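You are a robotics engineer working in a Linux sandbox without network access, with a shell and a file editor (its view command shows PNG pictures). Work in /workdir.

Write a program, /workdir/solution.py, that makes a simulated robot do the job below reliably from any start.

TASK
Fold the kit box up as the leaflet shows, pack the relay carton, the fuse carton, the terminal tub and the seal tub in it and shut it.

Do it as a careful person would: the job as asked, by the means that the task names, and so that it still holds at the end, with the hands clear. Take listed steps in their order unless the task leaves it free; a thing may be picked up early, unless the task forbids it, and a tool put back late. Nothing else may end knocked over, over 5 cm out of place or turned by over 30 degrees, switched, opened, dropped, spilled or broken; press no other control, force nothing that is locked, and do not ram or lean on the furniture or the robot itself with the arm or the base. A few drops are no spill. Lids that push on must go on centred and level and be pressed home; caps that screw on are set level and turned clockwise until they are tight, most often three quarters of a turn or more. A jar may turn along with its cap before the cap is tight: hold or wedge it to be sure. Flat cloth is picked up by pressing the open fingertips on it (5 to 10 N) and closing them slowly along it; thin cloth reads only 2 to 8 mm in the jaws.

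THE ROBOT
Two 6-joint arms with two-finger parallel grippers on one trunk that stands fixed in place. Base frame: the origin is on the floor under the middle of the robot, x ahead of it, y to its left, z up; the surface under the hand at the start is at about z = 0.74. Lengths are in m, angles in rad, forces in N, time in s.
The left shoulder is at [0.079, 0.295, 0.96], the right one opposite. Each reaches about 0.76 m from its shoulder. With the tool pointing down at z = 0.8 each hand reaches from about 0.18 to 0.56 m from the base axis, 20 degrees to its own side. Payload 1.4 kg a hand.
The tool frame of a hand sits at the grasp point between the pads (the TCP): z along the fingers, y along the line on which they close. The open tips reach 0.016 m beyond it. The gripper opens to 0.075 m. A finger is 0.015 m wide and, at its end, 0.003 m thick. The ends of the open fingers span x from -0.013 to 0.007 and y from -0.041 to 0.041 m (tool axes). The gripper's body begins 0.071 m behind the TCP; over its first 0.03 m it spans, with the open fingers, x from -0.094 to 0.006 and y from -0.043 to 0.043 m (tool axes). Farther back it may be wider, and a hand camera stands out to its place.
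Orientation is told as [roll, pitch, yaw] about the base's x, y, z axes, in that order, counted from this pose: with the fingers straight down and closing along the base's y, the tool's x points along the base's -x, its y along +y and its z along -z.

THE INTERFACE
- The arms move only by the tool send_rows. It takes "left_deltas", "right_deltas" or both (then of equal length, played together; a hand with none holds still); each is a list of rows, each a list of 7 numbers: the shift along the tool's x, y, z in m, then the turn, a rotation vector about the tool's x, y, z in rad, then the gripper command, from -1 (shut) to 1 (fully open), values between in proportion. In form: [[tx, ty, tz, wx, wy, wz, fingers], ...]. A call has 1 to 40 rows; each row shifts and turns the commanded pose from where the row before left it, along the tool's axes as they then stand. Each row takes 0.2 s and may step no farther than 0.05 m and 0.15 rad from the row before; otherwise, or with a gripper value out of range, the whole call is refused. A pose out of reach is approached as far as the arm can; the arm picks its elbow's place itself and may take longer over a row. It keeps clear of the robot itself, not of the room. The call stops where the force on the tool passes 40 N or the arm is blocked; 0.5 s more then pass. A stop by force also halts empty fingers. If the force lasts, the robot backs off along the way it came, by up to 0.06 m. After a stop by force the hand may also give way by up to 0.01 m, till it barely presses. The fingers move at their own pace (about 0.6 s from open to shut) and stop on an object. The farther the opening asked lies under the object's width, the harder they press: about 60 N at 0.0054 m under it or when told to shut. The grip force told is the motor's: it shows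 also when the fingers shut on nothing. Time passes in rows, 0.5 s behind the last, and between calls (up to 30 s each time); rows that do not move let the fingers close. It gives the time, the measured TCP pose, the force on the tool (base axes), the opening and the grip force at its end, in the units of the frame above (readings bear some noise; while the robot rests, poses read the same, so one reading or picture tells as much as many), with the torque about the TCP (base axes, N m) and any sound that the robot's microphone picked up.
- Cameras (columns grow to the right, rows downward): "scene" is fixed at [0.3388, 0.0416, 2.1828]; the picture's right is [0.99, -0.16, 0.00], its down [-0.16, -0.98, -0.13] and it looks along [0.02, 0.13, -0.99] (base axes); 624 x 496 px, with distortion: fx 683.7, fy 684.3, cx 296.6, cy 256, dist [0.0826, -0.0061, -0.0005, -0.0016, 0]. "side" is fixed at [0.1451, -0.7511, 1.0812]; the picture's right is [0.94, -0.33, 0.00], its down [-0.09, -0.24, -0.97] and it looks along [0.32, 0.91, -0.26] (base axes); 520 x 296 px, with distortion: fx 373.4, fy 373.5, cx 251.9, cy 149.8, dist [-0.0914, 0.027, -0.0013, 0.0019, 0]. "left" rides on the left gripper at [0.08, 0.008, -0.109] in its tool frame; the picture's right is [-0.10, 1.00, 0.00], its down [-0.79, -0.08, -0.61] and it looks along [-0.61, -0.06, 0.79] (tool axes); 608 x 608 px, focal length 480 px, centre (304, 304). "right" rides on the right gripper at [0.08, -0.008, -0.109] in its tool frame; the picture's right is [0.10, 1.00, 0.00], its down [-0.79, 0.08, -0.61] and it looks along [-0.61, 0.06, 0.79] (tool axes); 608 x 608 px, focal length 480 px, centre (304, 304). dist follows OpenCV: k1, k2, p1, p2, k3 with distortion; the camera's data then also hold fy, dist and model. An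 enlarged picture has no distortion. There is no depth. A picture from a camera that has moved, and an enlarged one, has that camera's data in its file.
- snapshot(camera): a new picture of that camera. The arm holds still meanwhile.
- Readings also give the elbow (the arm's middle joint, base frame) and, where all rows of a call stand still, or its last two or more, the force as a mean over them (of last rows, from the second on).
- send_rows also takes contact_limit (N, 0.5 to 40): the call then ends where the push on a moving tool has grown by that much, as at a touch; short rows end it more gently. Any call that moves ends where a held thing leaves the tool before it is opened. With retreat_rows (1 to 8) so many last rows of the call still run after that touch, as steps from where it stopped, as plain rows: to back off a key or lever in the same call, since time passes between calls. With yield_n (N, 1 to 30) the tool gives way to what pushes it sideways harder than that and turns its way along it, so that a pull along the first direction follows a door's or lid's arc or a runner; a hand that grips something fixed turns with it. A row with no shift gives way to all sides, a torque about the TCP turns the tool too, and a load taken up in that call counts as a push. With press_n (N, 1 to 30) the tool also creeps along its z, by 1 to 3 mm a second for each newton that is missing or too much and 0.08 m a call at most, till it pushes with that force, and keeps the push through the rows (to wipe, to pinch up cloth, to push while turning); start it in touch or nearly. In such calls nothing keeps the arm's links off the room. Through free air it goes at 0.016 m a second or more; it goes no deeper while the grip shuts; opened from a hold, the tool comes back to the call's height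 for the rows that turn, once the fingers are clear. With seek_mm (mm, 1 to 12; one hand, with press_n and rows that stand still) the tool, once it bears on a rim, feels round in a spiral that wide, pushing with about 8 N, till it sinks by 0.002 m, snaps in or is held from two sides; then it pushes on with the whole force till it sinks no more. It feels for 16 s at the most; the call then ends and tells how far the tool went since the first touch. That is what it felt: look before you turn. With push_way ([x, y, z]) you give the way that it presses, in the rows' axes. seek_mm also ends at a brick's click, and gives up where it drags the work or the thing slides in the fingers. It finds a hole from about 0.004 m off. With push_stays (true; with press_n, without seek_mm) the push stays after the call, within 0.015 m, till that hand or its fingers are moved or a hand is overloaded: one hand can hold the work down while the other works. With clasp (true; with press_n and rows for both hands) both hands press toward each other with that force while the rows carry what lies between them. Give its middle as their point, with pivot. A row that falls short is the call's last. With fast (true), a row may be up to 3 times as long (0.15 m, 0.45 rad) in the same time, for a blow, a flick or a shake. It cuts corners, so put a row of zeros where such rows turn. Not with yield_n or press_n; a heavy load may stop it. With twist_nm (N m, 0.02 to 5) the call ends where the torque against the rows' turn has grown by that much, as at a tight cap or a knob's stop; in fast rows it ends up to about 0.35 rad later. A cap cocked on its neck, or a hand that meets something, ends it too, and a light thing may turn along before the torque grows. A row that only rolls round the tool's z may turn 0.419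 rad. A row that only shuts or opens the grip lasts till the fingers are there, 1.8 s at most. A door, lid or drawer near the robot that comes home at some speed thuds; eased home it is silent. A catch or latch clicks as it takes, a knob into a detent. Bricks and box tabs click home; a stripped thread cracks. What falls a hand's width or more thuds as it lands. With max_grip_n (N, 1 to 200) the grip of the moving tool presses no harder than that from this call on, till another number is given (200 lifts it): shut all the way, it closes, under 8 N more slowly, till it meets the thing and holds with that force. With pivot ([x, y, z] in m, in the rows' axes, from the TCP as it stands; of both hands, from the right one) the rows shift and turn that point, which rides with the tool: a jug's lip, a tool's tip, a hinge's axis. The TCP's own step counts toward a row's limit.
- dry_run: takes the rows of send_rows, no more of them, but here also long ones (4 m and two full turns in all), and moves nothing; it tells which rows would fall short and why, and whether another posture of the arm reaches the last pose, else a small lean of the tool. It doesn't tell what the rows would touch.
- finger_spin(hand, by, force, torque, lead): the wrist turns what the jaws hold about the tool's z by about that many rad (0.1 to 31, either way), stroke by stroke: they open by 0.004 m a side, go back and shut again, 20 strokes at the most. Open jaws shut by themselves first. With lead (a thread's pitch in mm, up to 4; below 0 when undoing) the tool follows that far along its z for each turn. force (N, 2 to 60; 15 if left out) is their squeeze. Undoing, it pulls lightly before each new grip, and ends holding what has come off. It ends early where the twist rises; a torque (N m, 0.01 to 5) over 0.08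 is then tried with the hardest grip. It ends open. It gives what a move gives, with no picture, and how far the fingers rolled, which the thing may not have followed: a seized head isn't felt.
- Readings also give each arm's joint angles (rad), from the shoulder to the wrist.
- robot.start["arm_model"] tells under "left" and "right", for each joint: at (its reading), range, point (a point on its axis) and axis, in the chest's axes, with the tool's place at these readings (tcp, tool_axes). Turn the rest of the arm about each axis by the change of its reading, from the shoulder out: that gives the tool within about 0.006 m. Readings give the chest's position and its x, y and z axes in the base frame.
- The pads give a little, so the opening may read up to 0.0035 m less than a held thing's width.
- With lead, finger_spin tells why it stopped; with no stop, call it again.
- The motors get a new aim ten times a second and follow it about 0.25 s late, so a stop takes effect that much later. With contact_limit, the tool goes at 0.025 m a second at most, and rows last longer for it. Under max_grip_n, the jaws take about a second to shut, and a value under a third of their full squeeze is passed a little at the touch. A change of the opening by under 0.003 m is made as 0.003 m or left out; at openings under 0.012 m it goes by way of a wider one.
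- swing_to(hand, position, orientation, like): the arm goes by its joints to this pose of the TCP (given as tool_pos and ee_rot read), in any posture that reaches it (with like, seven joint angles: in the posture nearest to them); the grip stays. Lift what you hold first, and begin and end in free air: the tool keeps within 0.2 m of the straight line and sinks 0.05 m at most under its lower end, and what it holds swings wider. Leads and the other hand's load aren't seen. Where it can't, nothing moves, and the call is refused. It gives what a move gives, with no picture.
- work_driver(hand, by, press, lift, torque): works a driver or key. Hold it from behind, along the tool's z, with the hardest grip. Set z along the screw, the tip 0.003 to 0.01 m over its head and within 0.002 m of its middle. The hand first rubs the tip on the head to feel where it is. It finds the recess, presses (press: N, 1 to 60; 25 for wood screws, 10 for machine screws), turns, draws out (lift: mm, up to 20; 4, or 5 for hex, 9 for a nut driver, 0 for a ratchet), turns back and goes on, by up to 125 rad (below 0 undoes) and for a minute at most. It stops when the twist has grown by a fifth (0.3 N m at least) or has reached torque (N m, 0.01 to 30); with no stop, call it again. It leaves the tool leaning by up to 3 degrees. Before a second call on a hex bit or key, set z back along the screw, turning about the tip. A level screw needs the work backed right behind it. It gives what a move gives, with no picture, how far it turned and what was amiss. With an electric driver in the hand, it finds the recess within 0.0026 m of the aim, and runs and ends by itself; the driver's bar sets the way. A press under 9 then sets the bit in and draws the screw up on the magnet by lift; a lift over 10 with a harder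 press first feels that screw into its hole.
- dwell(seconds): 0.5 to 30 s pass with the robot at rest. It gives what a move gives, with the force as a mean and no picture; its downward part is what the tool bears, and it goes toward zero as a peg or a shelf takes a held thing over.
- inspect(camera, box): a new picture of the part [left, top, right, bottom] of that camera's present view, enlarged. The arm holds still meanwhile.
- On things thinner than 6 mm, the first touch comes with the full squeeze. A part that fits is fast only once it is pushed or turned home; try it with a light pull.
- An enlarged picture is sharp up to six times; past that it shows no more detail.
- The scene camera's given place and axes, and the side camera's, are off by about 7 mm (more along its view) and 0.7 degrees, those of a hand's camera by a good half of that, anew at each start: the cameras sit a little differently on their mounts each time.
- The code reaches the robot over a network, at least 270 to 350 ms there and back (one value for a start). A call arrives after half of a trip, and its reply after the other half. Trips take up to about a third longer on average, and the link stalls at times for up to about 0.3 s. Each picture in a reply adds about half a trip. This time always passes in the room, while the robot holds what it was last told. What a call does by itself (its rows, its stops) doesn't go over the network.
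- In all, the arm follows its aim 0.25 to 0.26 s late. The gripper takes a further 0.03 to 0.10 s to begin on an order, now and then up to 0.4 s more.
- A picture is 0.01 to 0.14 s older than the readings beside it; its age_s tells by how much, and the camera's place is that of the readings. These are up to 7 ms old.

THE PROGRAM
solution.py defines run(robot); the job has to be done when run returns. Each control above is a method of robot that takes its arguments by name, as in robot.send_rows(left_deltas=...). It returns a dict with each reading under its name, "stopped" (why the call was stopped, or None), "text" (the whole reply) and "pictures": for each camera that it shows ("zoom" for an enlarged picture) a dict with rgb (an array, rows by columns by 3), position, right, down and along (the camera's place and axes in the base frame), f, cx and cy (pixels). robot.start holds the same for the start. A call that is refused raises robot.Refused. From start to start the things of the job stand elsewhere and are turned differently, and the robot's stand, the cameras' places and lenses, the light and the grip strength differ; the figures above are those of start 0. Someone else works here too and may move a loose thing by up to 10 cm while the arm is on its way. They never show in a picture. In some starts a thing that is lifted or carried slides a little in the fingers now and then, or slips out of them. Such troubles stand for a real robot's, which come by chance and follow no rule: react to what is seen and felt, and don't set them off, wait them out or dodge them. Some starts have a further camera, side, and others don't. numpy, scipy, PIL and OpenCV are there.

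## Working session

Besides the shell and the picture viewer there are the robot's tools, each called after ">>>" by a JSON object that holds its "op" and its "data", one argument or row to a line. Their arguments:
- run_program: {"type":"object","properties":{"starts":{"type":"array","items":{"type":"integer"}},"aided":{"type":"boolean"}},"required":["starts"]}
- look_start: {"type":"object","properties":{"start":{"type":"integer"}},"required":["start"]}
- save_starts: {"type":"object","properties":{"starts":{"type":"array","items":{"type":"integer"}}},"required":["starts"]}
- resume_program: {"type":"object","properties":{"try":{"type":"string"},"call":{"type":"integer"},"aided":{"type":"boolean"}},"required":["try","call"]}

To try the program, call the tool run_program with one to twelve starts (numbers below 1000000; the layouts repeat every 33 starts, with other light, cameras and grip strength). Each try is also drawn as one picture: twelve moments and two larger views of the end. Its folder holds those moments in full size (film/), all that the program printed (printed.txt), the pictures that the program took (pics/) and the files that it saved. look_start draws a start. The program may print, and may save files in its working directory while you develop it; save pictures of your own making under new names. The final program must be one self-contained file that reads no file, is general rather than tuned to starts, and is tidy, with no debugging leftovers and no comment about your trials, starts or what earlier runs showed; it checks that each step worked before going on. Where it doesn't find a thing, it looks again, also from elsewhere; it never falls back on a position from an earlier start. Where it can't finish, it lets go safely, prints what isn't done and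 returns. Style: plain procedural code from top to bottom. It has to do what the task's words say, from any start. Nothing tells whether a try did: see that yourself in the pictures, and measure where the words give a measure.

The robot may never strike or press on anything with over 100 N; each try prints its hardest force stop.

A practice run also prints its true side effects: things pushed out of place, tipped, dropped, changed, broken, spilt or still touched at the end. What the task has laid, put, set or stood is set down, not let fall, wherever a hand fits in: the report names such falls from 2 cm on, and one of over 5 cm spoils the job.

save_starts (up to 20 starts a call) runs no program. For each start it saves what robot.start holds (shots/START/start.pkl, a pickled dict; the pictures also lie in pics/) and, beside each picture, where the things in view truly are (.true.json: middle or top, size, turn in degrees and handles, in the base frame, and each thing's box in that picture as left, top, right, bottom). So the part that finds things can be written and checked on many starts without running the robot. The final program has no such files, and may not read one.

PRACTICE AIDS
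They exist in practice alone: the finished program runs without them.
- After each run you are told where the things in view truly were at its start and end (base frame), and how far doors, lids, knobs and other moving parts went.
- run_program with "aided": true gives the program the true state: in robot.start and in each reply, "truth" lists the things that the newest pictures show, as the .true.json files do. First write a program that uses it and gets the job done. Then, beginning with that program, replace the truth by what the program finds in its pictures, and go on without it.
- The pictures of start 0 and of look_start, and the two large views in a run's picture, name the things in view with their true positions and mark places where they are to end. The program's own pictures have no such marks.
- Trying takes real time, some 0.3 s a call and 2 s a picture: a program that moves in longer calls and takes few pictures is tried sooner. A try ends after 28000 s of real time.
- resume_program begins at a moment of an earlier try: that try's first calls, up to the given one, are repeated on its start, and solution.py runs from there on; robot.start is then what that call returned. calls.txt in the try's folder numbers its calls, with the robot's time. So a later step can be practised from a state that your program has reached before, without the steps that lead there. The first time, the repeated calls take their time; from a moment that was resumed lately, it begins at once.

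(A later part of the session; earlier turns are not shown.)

```bash
cd /workdir && cat dev/steps.py
```

```text
import core
from core import *


def step(hand, place, stance, width=0, pad=None, force=(0, 0, 0)):
    """A step in the box's axes (mm, degrees, N) as told for the right hand; the left hand's is its mirror image.

    With pad (a bearing), the place is not the middle between the tips but the tip of the finger on that side.
    """
    R = attitude(*stance)
    aside = 0 if pad is None else np.sign(R[:, 1] @ [cos(pad), sin(pad), 0]) * width / 2
    place = np.array(place) - aside * R[:, 1]
    mirror = np.diag([SIGN[hand], 1, 1])
    return Step(at(*mirror @ place, mirror @ R @ np.diag([1, SIGN[hand], 1])), width, rz(S.x[5]) @ mirror @ force)


def wait(seconds):
    reply = S.robot.dwell(seconds=seconds)
    note(reply)
    if reply.get('stopped'):
        raise Lost(reply['stopped'])
    core.trace('wait')  #dev


def work(hand, goal, way, pushes, lag):
    """Go to a step, pushing harder and harder one way while the fingertips lag (mm). Gives whether they get there."""
    way = rz(S.x[5]) @ way
    for extra in pushes:
        follow({hand: [goal._replace(force=goal.force + extra * way)]}, 0.04, rest=2)
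        if (goal.pose - tip(hand))[:3, 3] @ way < lag * MM:
            return True
    return False


def stance2(camera, sideways, back):
    """A stance from a lean to the hand's own side and a lean toward the front of the box."""
    return camera, np.arctan2(-back, sideways) / DEG, np.hypot(sideways, back)


def slant(hand, most):
    """A share of the most (degrees or mm) by which a hand leans or keeps toward the robot where the blank is far for it."""
    return np.interp(np.linalg.norm(S.x[:2] - SHOULDER[hand][:2]), (0.53, 0.575), (0, most))


def bearable(hand, goal):
    """A step with no more force than the soft arm takes up in 0.12 m, lest it count as blocked."""
    q = joints_for(hand, goal.pose)
    give = apart(fk(hand, q), fk(hand, q + push_torques(hand, q, goal.force) / STIFFNESS))[0]
    return goal._replace(force=goal.force * 0.12 / max(give, 0.12))


def hold_floor(hand, x, y, press=16, stance=None, check=True):
    """Press the floor of the box to the bench."""
    if not stance:
        stance, y = stance2(-90, 28, slant(hand, 12)), y - slant(hand, 25)
    high = max(18, (present(hand).pose[2, 3] - TABLE) / MM)
    follow({hand: [step(hand, (x, y, z), stance) for z in (high, 18)]})
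    if check:
        look_before(hand)
    follow({hand: [bearable(hand, step(hand, (x, y, 3), stance, force=(0, 0, -f))) for f in (0, press)]}, 0.04)


def lift_hand(hand, z=85):
    M, width, _ = present(hand)
    follow({hand: [Step(M, width), Step(shifted(M, UP * max(TABLE + z * MM - M[2, 3], 0)), width)]})


def stand_by(hand):
    """Wait beside the box, or nearer to the robot where the arm or the leaflet leaves no room there."""
    for back in range(0, 31, 5):
        goal = step(hand, (170, -3 * back, 85), stance2(-90, 15, back))
        if joint_room(hand, goal.pose) > 0.2 and stand_gaps(hand_points(goal.pose, 0)).min() > 0.035:
            break
    lift_hand(hand)
    travel(hand, goal)
    anchor(hand)


def edge_point(radius, angle, bite, lean):
    """Distance out and height of a fingertip whose pad bears on the edge of a flap (mm)."""
    slope = min(lean, 90 - angle)
    return (radius * cos(angle) + 1.5 * sin(angle) - bite * sin(slope),
            1.5 + radius * sin(angle) - 1.5 * cos(angle) - bite * cos(slope))


def reached(hand):
    """Where the fingertips are, in the terms of step()."""
    return (inv(box_place()) @ core.tip(hand))[:3, 3] / MM * [SIGN[hand], 1, 1]


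def prise_side(hand):
    """Lift a side wall by friction on its edge, higher each time, until it stays clear of the bench."""
    def P(x, z, force=(0, 0, 0)):
        return step(hand, (x, y, z), (-90, 0, 6), 36, 0, force)
    name, y, push = hand[0] + 'side', -slant(hand, 45), 13 - slant(hand, 1.3)
    follow({hand: [P(140, 70), P(137, 9)]})
    if fold(name) > 3:
        expect(name, fold(name), 8)
    look_before(hand)
    for top in (27, 30, 35, 40):
        if fold(name) > 6:
            return
        top -= int(43 * sin(fold(name)))
        follow({hand: [P(135, 0, (0, 0, -4)), P(129, 0, (-push, 0, -4))]}, 0.03, rest=2)
        lift = [P(129, min(z, top), (-push, 0, 0)) for z in range(6, top + 12, 3)]
        follow({hand: lift + [P(121, top - 3), P(121, 62), P(142, 62), P(142, 9)]}, 0.1)
        expect(name, 12, 6)
        look(hand, name)
    if fold(name) < 3:
        raise Lost('the side wall lies flat')


def push_side(hand):
    """Bend a side wall well past upright and hold it there. Where the arm would be stretched, the hand leans toward the robot."""
    y, first = -slant(hand, 36), slant(hand, 7)
    last = 19 * (joint_room(hand, step(hand, (50, 0, 20), (-90, 0, 5), 36, 0).pose) < 0.35)

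    def P(angle, push):
        lean = np.interp(angle, (20, 90, 150), (25, 15, 5))
        out, z = edge_point(43, angle, np.interp(angle, (5, 60, 110), (3, 7, 10)), lean)
        rise, stance = min(lean, 90 - angle), stance2(-90, lean, np.interp(angle, (20, 110), (first, last)))
        return step(hand, (86.5 + out, y, max(z, 0)), stance, 36, 0, (-push * cos(rise), 0, push * sin(rise)))
    under = [step(hand, (x, y, 0), stance2(-90, 25, first), 36, 0, (-f, 0, -3)) for x, f in ((139, 0), (129, 7))]
    follow({hand: under}, 0.03, rest=2)
    follow({hand: [P(a, np.interp(a, (20, 45, 70), (8, 4, 3))) for a in range(10, 101, 10)]}, 0.035)
    work(hand, P(110, 3), [-SIGN[hand], 0, 0], range(6), 5)
    follow({hand: [P(135, 5), P(150, 9)]}, 0.035)
    bent_over = astray(hand) < 0.02
    wait(25 if bent_over else 1)
    back = [P(a, 0) for a in range(135, 65, -15)]
    follow({hand: back + [step(hand, (108, y, 70), stance2(-90, 15, first), 36, 0)]}, 0.05)
    expect(hand[0] + 'side', 85 if bent_over else 45, 6)
    expect(hand[0] + 'fe', -6, 8)
    expect(hand[0] + 'be', -6, 8)
    look(hand, hand[0] + 'side')


def turn_ear(hand, end):
    """Swing the front (end -1) or back (end 1) ear inward; a back ear is pushed low down at first, or it digs into the floor."""
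    def P(angle, rise=0, push=0):
        c, s, low = cos(angle), sin(angle), np.interp(angle, (55, 105), (1, 0)) * (end > 0)
        stance = (stance2(min(90 - angle, 45), 18, -3) if end < 0 else
                  stance2(15 * far - 90, 17 + 10 * low, np.interp(angle, (20, 90), (18, 15)) + 6 * far))
        radius = 36 + 2 * low
        place = 90 - radius * s + 6 * c, end * (63.2 + radius * c + 6 * s), 22 - 7 * low + rise
        return step(hand, place, stance, 46 * (end > 0), 0, (-push * c, -push * end * s, 0))
    far = min(slant(hand, 1.8), 1)
    follow({hand: [P(-25, 60), P(-25)]})
    look_before(hand)
    follow({hand: [P(angle, push=1) for angle in np.linspace(0, 132, 10)]}, 0.04, 0.3)
    wait(10)
    follow({hand: [P(102), P(72), P(67, 50)]}, 0.06)
    expect(hand[0] + ('fe' if end < 0 else 'be'), 82, 8)


def raise_side(hand):
    hold_floor(OTHER[hand], 34, 0, 20)
    if fold(hand[0] + 'side') < 20:
        prise_side(hand)
    push_side(hand)


def turn_ears(hand):
    """Swing both ears of one side inward, and look at them with the other hand's camera."""
    ears = {1: hand[0] + 'be', -1: hand[0] + 'fe'}
    hold_floor(OTHER[hand], 34, 0)
    for end, name in ears.items():
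        if fold(name) < 72:
            turn_ear(hand, end)
    stand_by(hand)
    lift_hand(OTHER[hand])
    follow({OTHER[hand]: [step(OTHER[hand], (70, 0, 100), (-10, -60, 15 + slant(OTHER[hand], 15)), 75)]})
    look(OTHER[hand], *ears.values())


def on_blank(name, place, **folds):
    """A point of a panel (mm, as told on the flat blank) and the panel's axes, in the box's axes, at these folds."""
    angles = S.x[FOLDS].copy()
    for key, degrees in folds.items():
        angles[NAMES.index(key) - 1] = degrees * DEG
    F = panel_frames(frame(p=(0, 0, CARD / 2)), angles)[NAMES.index(name)]
    return apply(F, np.array(place) * MM) / MM, F[:3, :3]


def posed(hand, place, R, width, force=(0, 0, 0)):
    mirror = np.diag([SIGN[hand], 1, 1])
    return Step(at(*mirror @ place, mirror @ R @ np.diag([1, SIGN[hand], 1])), width, rz(S.x[5]) @ mirror @ force)


def pinch(hand, name, place, bearing, camera, width, back_off=0, force=(0, 0, 0), **folds):
    """A step with the jaws about a panel's faces, the fingers pointing along a bearing of the flat blank."""
    point, axes = on_blank(name, (*place, 0), **folds)
    z = np.array([cos(bearing), sin(bearing), 0])
    x = camera * np.cross(UP, z)
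    R = axes @ np.stack([x, np.cross(z, x), z], 1)
    return posed(hand, point - back_off * R[:, 2], R, width, force)


def put_estimate(place):
    S.x[:2], S.x[5] = place[:2, 3], yaw_of(place) * DEG


def give_way(place, points, least):
    """Shift a place until these points of the box stay so far from the leaflet's stand."""
    while stand_gaps(apply(place, points)).min() < least:
        place = shifted(place, S.stand[:3, :3] @ [-0.002, -0.003, 0])
    return place


def shift_box(hand, place):
    """Carry the pinched box to another place, round the leaflet's stand."""
    start = box_place()
    grip, rim = inv(start) @ present(hand).pose, apply(inv(start), rim_in_room(panel_frames(box_pose(), S.x[FOLDS])))
    least = min(0.02, *(stand_gaps(apply(end, rim)).min() for end in (start, place)))
    way = [give_way(between(start, place, share), rim, least) for share in (0.2, 0.4, 0.6, 0.8)]
    put_estimate(place)
    follow({hand: [Step(B @ grip, 0) for B in (*way, place)]}, 0.05, 0.3)
    box_may_have_moved(0.003, 0.02)


def on_wall(hand, z, width):
    return step(hand, (87, 5, z), stance2(-90, 0, 8), width)


def take_wall(hand):
    travel(hand, on_wall(hand, 85, 30), on_wall(hand, 55, 30))
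    look_before(hand)
    follow({hand: [on_wall(hand, 22, 30)]}, 0.08)
    set_grip(hand, 0)


def slip_under(hand, beside, under):
    follow({hand: [beside._replace(pose=shifted(beside.pose, UP * height)) for height in (0.08, 0.014)]}, 0.12)
    follow({hand: [beside, under]}, 0.04)


BESIDE_ROLL = stance2(-45, 33, -6)


def raise_front():
    """Tilt the tray by a back ear, lay the flat front panels on a finger of the other hand, and bend them up with that."""
    def on_ear(z, width, tilt=0):
        there, pivot = step('right', (-52, 63.5, z), stance2(0, 28, 0), width), box_place() @ frame(p=(0.0865, 0.0665, 0))
        return there._replace(pose=pivot @ frame(ry(tilt * DEG) @ rx(-0.2 * tilt * DEG)) @ inv(pivot) @ there.pose)

    def under(front=0, out=0, push=0):
        R, width = rx(-0.4 * front * DEG) @ attitude(*stance2(-90, 63, 2)), np.interp(front, (0, 50), (42, 70))
        point, _ = on_blank('inner', (60 + out, -151, -1.5 - np.interp(front, (0, 75), (11, 27))), front=front, top=0, inner=0)
        point[2] = max(point[2], 5)
        return posed('left', point + np.sign(R[2, 1]) * R[:, 1] * width / 2, R, width, push * np.array([-0.3, sin(front), cos(front)]))
    travel('right', on_ear(85, 30), on_ear(58, 30))
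    look_before('right')
    follow({'right': [on_ear(18, 30)]}, 0.08)
    set_grip('right', 0)
    follow({'right': [on_ear(20, 0, 9)]}, 0.05)
    slip_under('left', under(out=48), under())
    settle(['left'], 0.003, 2)
    follow({'right': [on_ear(18, 0, 4)]}, 0.05)
    set_grip('right', 26)
    follow({'right': [on_ear(62, 26, 4)]})
    hold_floor('right', 16, 8, 22, BESIDE_ROLL, False)
    follow({'left': [under(a, 0, f) for a, f in ((12, 4), (25, 4.5), (40, 3.5), (55, 3), (75, 3))]}, 0.05)
    wait(5)
    follow({'left': [under(55), under(35), under(26), under(26, 56)]}, 0.06)
    expect('front', 33, 10)
    follow({'left': [step('left', (110, -140, 70), stance2(-10, 25, 10), 30)]})
    look('left', 'front')


def roll_point(front, top, inner, bite, lean):
    """Where a fingertip bears on the outside of the inner wall near its edge, and the slope of that contact."""
    angles = np.cumsum([front, top, inner])
    slope = min(lean, 90 - angles[2])
    y = -66.5 - cos(angles) @ [43, 6.9, 39.8] - 1.5 * sin(angles[2]) + bite * sin(slope)
    z = 1.5 + sin(angles) @ [43, 6.9, 39.8] - 1.5 * cos(angles[2]) - bite * cos(slope)
    return y, z, slope


ROLL = [  # front, top, inner, lean, opening, push
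    (28, 7, 6, 25, 0, 4), (42, 7, 6, 25, 0, 3), (58, 6, 5, 22, 0, 2.5), (75, 6, 5, 18, 14, 2.5), (90, 8, 7, 12, 24, 3),
    (92, 18, 14, 8, 32, 7), (92, 32, 12, 6, 36, 6), (92, 48, 10, 6, 42, 5), (92, 68, 9, 10, 46, 5), (91, 85, 12, 14, 46, 8)]
FOLD_DOWN = [  # height of the outer fingertip, opening, lean, downward push
    (35, 39, 14, 6), (28, 39, 8, 8), (24, 37, 3, 6), (20, 31, 0, 4), (17, 24, 0, 2), (17, 18, 0, 0)]


def roll_front(hand):
    """Push the front wall upright and on over its top, till the inner wall lies level over the tray."""
    def P(front, top, inner, lean, width=0, push=0, off=0, x=29):
        y, z, slope = roll_point(*np.maximum([front, top, inner], [fold('front'), fold('top'), fold('inner')]), 13, lean - 10)
        return step(hand, (x, y - 3 * max(cos(slope), 0) - off, max(z, 3)), stance2(0, 30 - 0.5 * lean, lean), width, 90,
                    (0, push * cos(slope), push * sin(slope)))
    beside = P(0, 0, 0, 20, off=22, x=150)
    follow({hand: [beside._replace(pose=shifted(beside.pose, UP * 0.03)), P(0, 0, 0, 22, off=22, x=90), P(0, 0, 0, 25, off=18)]})
    look_before(hand)
    if fold('front') < 15:
        raise Lost('the front wall lies flat')
    follow({hand: [P(0, 0, 0, 25)] + [P(*row) for row in ROLL[:6] if row[0] > fold('front')]}, 0.04)
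    if not work(hand, P(*ROLL[6]), [0, 1, 0], (0, 2, 4, 6), 10):
        return False
    follow({hand: [P(*row) for row in ROLL[7:]]}, 0.04)
    return work(hand, P(*ROLL[-1]), -UP, (0, 2, 4, 6), 6) and reached(hand)[1] > -72


def on_front(hand, z, width, lean=0, down=0, back=0, y=-68):
    """The outer finger on the outside of the front wall."""
    return step(hand, (30, y, z), stance2(0, 30 - 0.5 * max(lean, 0), lean), width, -90, (0, back, -down))


def straddle_front(hand):
    """Stand a front wall that is curled already upright with the outer finger, the inner one over the inner wall."""
    def P(front, off=0, up=0, push=0):
        point, _ = on_blank('front', (30, -100, -1.5), front=front)
        return on_front(hand, point[2] + up, 48, 28, back=push, y=point[1] - off)
    follow({hand: [P(fold('front'), 20, 60), P(fold('front'), 20)]})
    follow({hand: [P(front, push=2.5) for front in np.linspace(fold('front'), 90, 4)]}, 0.04)
    return True


def fold_down(hand):
    """Press the inner wall down into the tray with the inner finger, while the outer one backs the front wall."""
    return all(work(hand, on_front(hand, z, width, lean, down, 3), -UP, range(0, 17, 2), 5) for z, width, lean, down in FOLD_DOWN)


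def lock_front(hand):
    """Squeeze the inner wall to the front wall, then ease the grip while the other hand presses the tabs home."""
    def about(z, back, width=0):
        return step(hand, (30, -60 - (z > 20) * 3, z), stance2(0, 30, back), width)

    def on_top(z, push=0):
        return step(other, (52, -62, z), stance2(-80, 36, 0), force=(0, 0, -push))
    other = OTHER[hand]
    for k in range(3):
        set_grip(hand, 0, max_grip_n=200)
        for back in (3, 6, 9, 12):
            follow({hand: [about(17, back)]}, 0.03, 0.2, rest=2)
            if S.now[hand + '_gripper_width'] < 0.0115:
                break
        if S.now[hand + '_gripper_width'] < 0.006:
            break
        follow({hand: [about(17, 0)]}, 0.03, 0.2)
        if k == 0:
            follow({other: [step(other, (x, 14, z), BESIDE_ROLL) for x, z in ((33, 3), (56, 60))] + [on_top(62), on_top(56)]}, 0.1)
            settle([other], 0.0015, 2)
        for squeeze in (16, 10, 6):
            follow({other: [on_top(47), on_top(47, 6)]}, 0.03)
            follow({hand: [about(17, 0)]}, rest=4, max_grip_n=squeeze)
            follow({other: [on_top(46, 20)]}, rest=5)
            if 'click' in S.heard:
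                break
        follow({other: [on_top(47), on_top(57)]})
        if 'click' in S.heard:
            break
        set_grip(hand, 20)
    if S.width[other] == 0 and reached(other)[2] > 30:
        follow({other: [step(other, (90, -62, 85), stance2(-80, 36, 0))]})
    return 'click' in S.heard


def fold_front(hand='left'):
    S.heard = ''
    hold_floor(OTHER[hand], 33, 14, 20, BESIDE_ROLL)
    folds = {'front': 45}
    if (straddle_front if fold('top') + fold('inner') > 85 else roll_front)(hand):
        folds = {'front': 52, 'top': 54, 'inner': max(fold('inner'), 4)}
        if fold_down(hand):
            folds = {'front': 90, 'top': 80, 'inner': 99} if lock_front(hand) else {'front': 52, 'top': 52, 'inner': 56}
    M, width, _ = present(hand)
    follow({hand: [Step(M, width), Step(M, max(width, 36)), Step(shifted(M, rz(S.x[5]) @ [0, -0.015, 0.05]), max(width, 36))]},
           0.06, max_grip_n=200)
    for name, degrees in folds.items():
        expect(name, degrees, 2 if 'click' in S.heard else 6)
    for name in ('rside', 'lside', 'rfe', 'lfe') * ('click' in S.heard):
        expect(name, 90, 1.5)


def seat_front(hand='right'):
    """Press on the inner edge of the locked front wall, so that its tabs go fully home and its top lies level."""
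    def P(z, push=0):
        return step(hand, (30, -60.5, z), stance2(-90, 12, 0), force=(0, 0, -push))
    travel(hand, P(90), P(60))
    look_before(hand)
    follow({hand: [P(53)]}, 0.05)
    settle([hand], 0.001, 3)
    follow({hand: [P(47), P(46, 24)]}, 0.03, rest=8)
    follow({hand: [P(47), P(62)]}, 0.04)
    expect('top', 89, 2)
    expect('inner', 90, 2)
    stand_by(hand)


def raise_lid(place):
    def under(back=0, lid=0, out=0, push=0):
        angle = back + lid
        point, _ = on_blank('lid', (96 + out, np.interp(angle, (30, 90), (168, 196)), -1.5), back=back, lid=lid)
        point += [0, 7 * sin(angle), -18 * max(cos(angle), 0)]
        point[2] = max(point[2], 4)
        return step('right', point, stance2(-90, 52, 12), 0, force=(0, -push * sin(angle), push * cos(angle)))
    take_wall('left')
    follow({'left': [on_wall('left', 57, 0)]}, 0.05)
    shift_box('left', place)
    slip_under('right', under(out=45), under())
    follow({'left': [on_wall('left', 26, 0)]}, 0.05)
    set_grip('left', 30)
    follow({'left': [on_wall('left', 70, 30)]})
    hold_floor('left', 32, -12, 18, stance2(20, 26, 14), False)
    follow({'right': [under(b, 5, 0, f) for b, f in ((10, 3), (20, 3), (35, 2), (50, 1.5), (65, 1.5), (80, 1.5), (92, 2))]}, 0.05)
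    follow({'right': [under(91, a, 0, f) for a, f in ((15, 4), (28, 4), (40, 3))]}, 0.05)
    wait(10)
    follow({'right': [under(b, a) for b, a in ((75, 30), (60, 24), (45, 15))] + [under(42, 12, 45)]}, 0.06)
    expect('back', 48, 6)
    expect('lid', 20, 6)


def sloped(slope):
    """The folds of back wall and lid when the lid is drawn from its rest to this slope."""
    extra = slope - fold('back') - fold('lid')
    return {'back': fold('back') + 0.6 * extra, 'lid': fold('lid') + 0.4 * extra}


def on_flap(hand, width=0, back_off=0, slope=86, flap=0, place=(52, 220), bearing=215):
    return pinch(hand, 'flap', place, bearing, 1, width, back_off, **sloped(slope), flap=flap)


def take_lid(upright=86):
    """Hold the box down, put the right hand's open jaws about the top of the leaning lid and draw it upright with them."""
    def P(slope, width, back_off=0):
        R = rz(-0.45 * (upright - slope) * DEG) @ on_flap('right', slope=upright).pose[:3, :3]
        return Step(frame(R, on_flap('right', slope=slope).pose[:3, 3] - back_off * MM * R[:, 2]), width)
    hold_floor('left', 34, -12, 18, stance2(20, 26, 14))
    leaning = fold('back') + fold('lid')
    follow({'right': [P(leaning - 2, 60, 55)]})
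    look_before('right')
    follow({'right': [P(leaning - 2, 60), P((leaning + upright) / 2, 44), P(upright, 16)]}, 0.07)
    for panel, degrees in sloped(upright).items():
        expect(panel, degrees, 2)


def on_wing(hand, wing, width=0, back_off=0):
    return pinch(hand, 'rwing', (100, 176), 204, 1, width, back_off, **sloped(86), rwing=wing)


def astride(hand, x, front, width, push=0):
    """The jaws astride the upright lid's side edge, the front pad this far before the lid."""
    middle, _ = on_blank('lid', (x, 164, front - width / 2), **sloped(86))
    there = posed(hand, middle, np.eye(3), width, (-push, 0, 0))
    return there._replace(pose=frame(on_wing(hand, 0).pose[:3, :3], there.pose[:3, 3]))


def twist_wing(hand, last=113):
    """Pinch a wing and twist it inward as far as the hand can."""
    follow({hand: [on_wing(hand, 0, 40, 45), on_wing(hand, 0, 40), on_wing(hand, 0, 14)]}, 0.08)
    set_grip(hand, 0)
    follow({hand: [on_wing(hand, a) for a in np.linspace(0, last, 9)]}, 0.05, 0.4, rest=15)
    follow({hand: [on_wing(hand, a) for a in (96, 80, 64)]}, 0.05, 0.4)
    set_grip(hand, 24)
    follow({hand: [on_wing(hand, 64, 24, 36), on_wing(hand, 34, 30, 38), astride(hand, 130, 22, 38)]}, 0.08)


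def lay_wing_over(hand):
    """Slide the jaws over the lid's edge, so that they lay the wing over against the lid. Gives whether they get there."""
    follow({hand: [astride(hand, 130, 22, 38), astride(hand, 104, 22, 38)]}, 0.08)
    settle([hand], 0.0015, 3)
    follow({hand: [astride(hand, 92, 22, 38), astride(hand, 79, 22, 38, 1.5)]}, 0.03)
    follow({hand: [astride(hand, 70, 22, 30, 2), astride(hand, 50, 22, 26, 2.5)]}, 0.03, rest=2)
    there = reached(hand)[0] < 68
    if there:
        settle([hand], 0.004, 2)
        follow({hand: [astride(hand, 48, 11, 12.5, 1)]}, 0.03)
        wait(5)
    follow({hand: [astride(hand, 50, 38, 42), astride(hand, 100, 38, 56), astride(hand, 132, 38, 56)]}, 0.05)
    return there


def fold_wing(hand):
    name = hand[0] + 'wing'
    if fold(name) < 30:
        twist_wing(hand)
    for _ in range(3):
        there = lay_wing_over(hand)
        expect(name, 92, 5)
        look('scene', name)
        if there and fold(name) > 82:
            return


def fold_wings():
    """Each hand folds its wing while the other holds the lid upright."""
    take_lid()
    set_grip('right', 0)
    lift_hand('left')
    follow({'left': [step('left', (170, 0, 100), (-60, 0, 40))]})
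    fold_wing('left')
    follow({'left': [on_flap('left', 30, 62), on_flap('left', 30), on_flap('left', 14)]}, 0.08)
    set_grip('left', 0)
    set_grip('right', 30)
    follow({'right': [on_flap('right', 30, 70)]}, 0.08)
    fold_wing('right')
    set_grip('left', 40)
    follow({'left': [on_flap('left', 40, 70)]}, 0.06)
    expect('back', 48, 5)
    expect('lid', 20, 5)


def fold_flap(last=120):
    """Pinch the flap and turn it forward, while the lid leans back to spare the wrist."""
    def P(flap, slope, width=0, back_off=0):
        return on_flap('right', width, back_off, slope, flap, (50, 257), 229)
    take_lid()
    follow({'right': [P(0, 86, 16), P(0, 86, 14)]}, 0.06)
    set_grip('right', 0)
    follow({'right': [P(a, np.interp(a, (0, 20, 120), (86, 80, 41))) for a in np.linspace(0, last, 12)]}, 0.05, 0.4)
    wait(8)
    follow({'right': [P(last * 0.8, 54), P(last * 0.58, 64)]}, 0.05, 0.4)
    set_grip('right', 18)
    follow({'right': [P(last * 0.58, 64, 18, 50)]}, 0.06)
    expect('flap', 0.58 * last, 8)
    expect('back', 41, 6)
    expect('lid', 20, 6)


def on_lid(hand, back, lid, push=0, x=60, along=75, clear=0):
    slope = back + lid
    point, axes = on_blank('lid', (x, 109.8 + along, -1.5 - clear - np.interp(slope, (100, 180), (7, 2))), back=back, lid=lid)
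    return step(hand, point, stance2(-90, np.interp(slope, (100, 180), (52, 35)), 12), force=push * axes[:, 2])


def on_corner(hand, gape, flap, wider=0, above=0, push=0):
    """The open jaws astride the fold between lid and flap, one fingertip on each."""
    folds = {'back': 90, 'lid': 90 - gape, 'flap': flap}
    upper, _ = on_blank('lid', (20, 208, -1.5), **folds)
    lower, axes = on_blank('flap', (20, 254, -1.5), **folds)
    across = upper - lower
    return step(hand, (upper + lower) / 2 + UP * above, stance2(0, 18, np.arctan2(across[2], across[1]) / DEG),
                np.linalg.norm(across) + wider, force=push * axes[:, 2] - 1.2 * UP * (above == 0))


def spread_walls():
    """Push the side walls outward, as far as their ears let them, to make room for the wings."""
    def both(*steps):
        return {hand: [step(hand, (x, -18, z), stance2(-90, 12, 6), force=(push, 0, 0)) for x, z, push in steps] for hand in HANDS}
    follow(both((73, 85, 0), (73, 58, 0)))
    for hand in HANDS:
        look_before(hand)
    follow(both((73, 33, 0), (79, 33, 0), (79, 33, 5)), 0.04, rest=6)
    follow(both((76, 33, 0), (76, 58, 0), (110, 85, 0)), 0.06)


def on_roll(z, width, y=-63, back=0):
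    return step('left', (45, y, z), stance2(0, 12, back), width)


def swing_lid():
    """Push the lid over, while the other hand holds the box at first. Gives whether its wings go in between the walls."""
    back, lid = fold('back'), fold('lid')
    follow({'left': [on_roll(85, 34), on_roll(60, 34)],
            'right': [on_lid('right', back, lid, x=140, clear=15), on_lid('right', back, lid, clear=15)]}, 0.1)
    look_before('left')
    follow({'left': [on_roll(32, 34)]}, 0.06)
    set_grip('left', 0)
    follow({'right': [on_lid('right', b, a, f) for b, a, f in ((back, lid, 0), (60, 22, 0.5), (75, 25, 0.8), (86, 27, 1))]}, 0.05)
    set_grip('left', 30)
    follow({'left': [on_roll(56, 30, back=15), on_roll(60, 30, -115, 15)]}, 0.1)
    follow({'right': [on_lid('right', 90, a, 2.2) for a in (36, 47, 59)]}, 0.05, rest=2)
    lag = (reached('right') - on_blank('lid', (60, 184.8, -5), back=90, lid=59)[0]) @ [0, sin(31), cos(31)]
    expect('back', 90, 1)
    expect('lid', 59 - 0.76 * lag, 5)
    box_may_have_moved(0.003, 0.03)
    if look('left', 'lid') and fold('lid') > 50:
        return True
    way = [on_lid('right', b, a) for b, a in ((90, 42), (80, 30), (60, 24))]
    follow({'right': way + [on_lid('right', 49, 23, x=x, clear=15) for x in (60, 140)]}, 0.05)
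    expect('back', 49, 5)
    expect('lid', 23, 5)
    return False


def behind_box(x, y, z, push=0):
    return step('right', (x, y, z), stance2(-72, 46, -7), force=(0, -push, 0))


def tuck_flap():
    """Bend the flap in behind the front wall, with a finger behind the box. Bent too far, it would not hold the lid."""
    follow({'right': [on_lid('right', 90, 59, 2.2)]}, 0.05)
    settle(['right'], 0.003, 2)
    follow({'left': [on_roll(125, 40, -115, 10), on_corner('left', 32, 70, 6, 25), on_corner('left', 32, 70, 6, 4)]}, 0.1)
    follow({'left': [on_corner('left', 26, 70, 4)]}, 0.04)
    follow({'right': [on_lid('right', 90, 58, clear=15), behind_box(70, 92, 75), behind_box(40, 92, 14), behind_box(-8, 88, 10)]}, 0.1)
    follow({'right': [behind_box(-8, 75, 10)]}, 0.03)
    extra = 0
    for gape, flap, push in (25, 85, 2), (25, 100, 3.9), (24, 108, 4.6), (21, 108, 4.6), (17, 108, 4.5), (11, 104, 3.9):
        goals = {'left': on_corner('left', gape, flap, push=push + extra), 'right': behind_box(-8, 75, 10, max(push + extra - 2, 0))}
        follow({hand: [goal] for hand, goal in goals.items()}, 0.02)
        left, right = ((tip(hand) - goal.pose)[:3, 3] @ box_place()[:3, 1] / MM for hand, goal in goals.items())
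        extra = np.clip(extra - 0.3 * (left - right - 4.5), -1.5, 1) * (flap > 90)
    follow({'left': [on_top(10, 35, 20, 2), on_top(6, 32, 10, 3), on_top(0, 31, 0, 4), on_top(0, 31, 0, 6)],
            'right': [behind_box(-8, y, 10) for y in (75, 75, 80, 88)]}, 0.03)
    wait(10)
    follow({'left': [on_top(0), on_top(25)], 'right': [behind_box(20, 92, 14), behind_box(60, 92, 60)]}, 0.03)
    stand_by('right')
    check_lid()


def on_top(gape, width=31, lean=0, push=0):
    """A fingertip on the lid near its front edge, the other before the box."""
    point, _ = on_blank('lid', (20, 208, -1.5), back=90, lid=90 - gape)
    return step('left', point, stance2(0, 18, lean), width, 90, (0, 0, -push))


def press_lid():
    """Press a lid whose flap is in the rest of the way."""
    follow({'left': [on_top(35)]}, 0.1)
    follow({'left': [on_top(0, push=4), on_top(0, push=9)]}, 0.03)
    wait(20)
    follow({'left': [on_top(0), on_top(25)]}, 0.03)
    check_lid()


def check_lid():
    for name, degrees in (('back', 88), ('lid', 92), ('flap', 86)):
        expect(name, degrees, 4)
    follow({'left': [step('left', (130, -20, 85), stance2(-10, 22, 5), 75)]})
    look('left', 'lid', 'back')
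```

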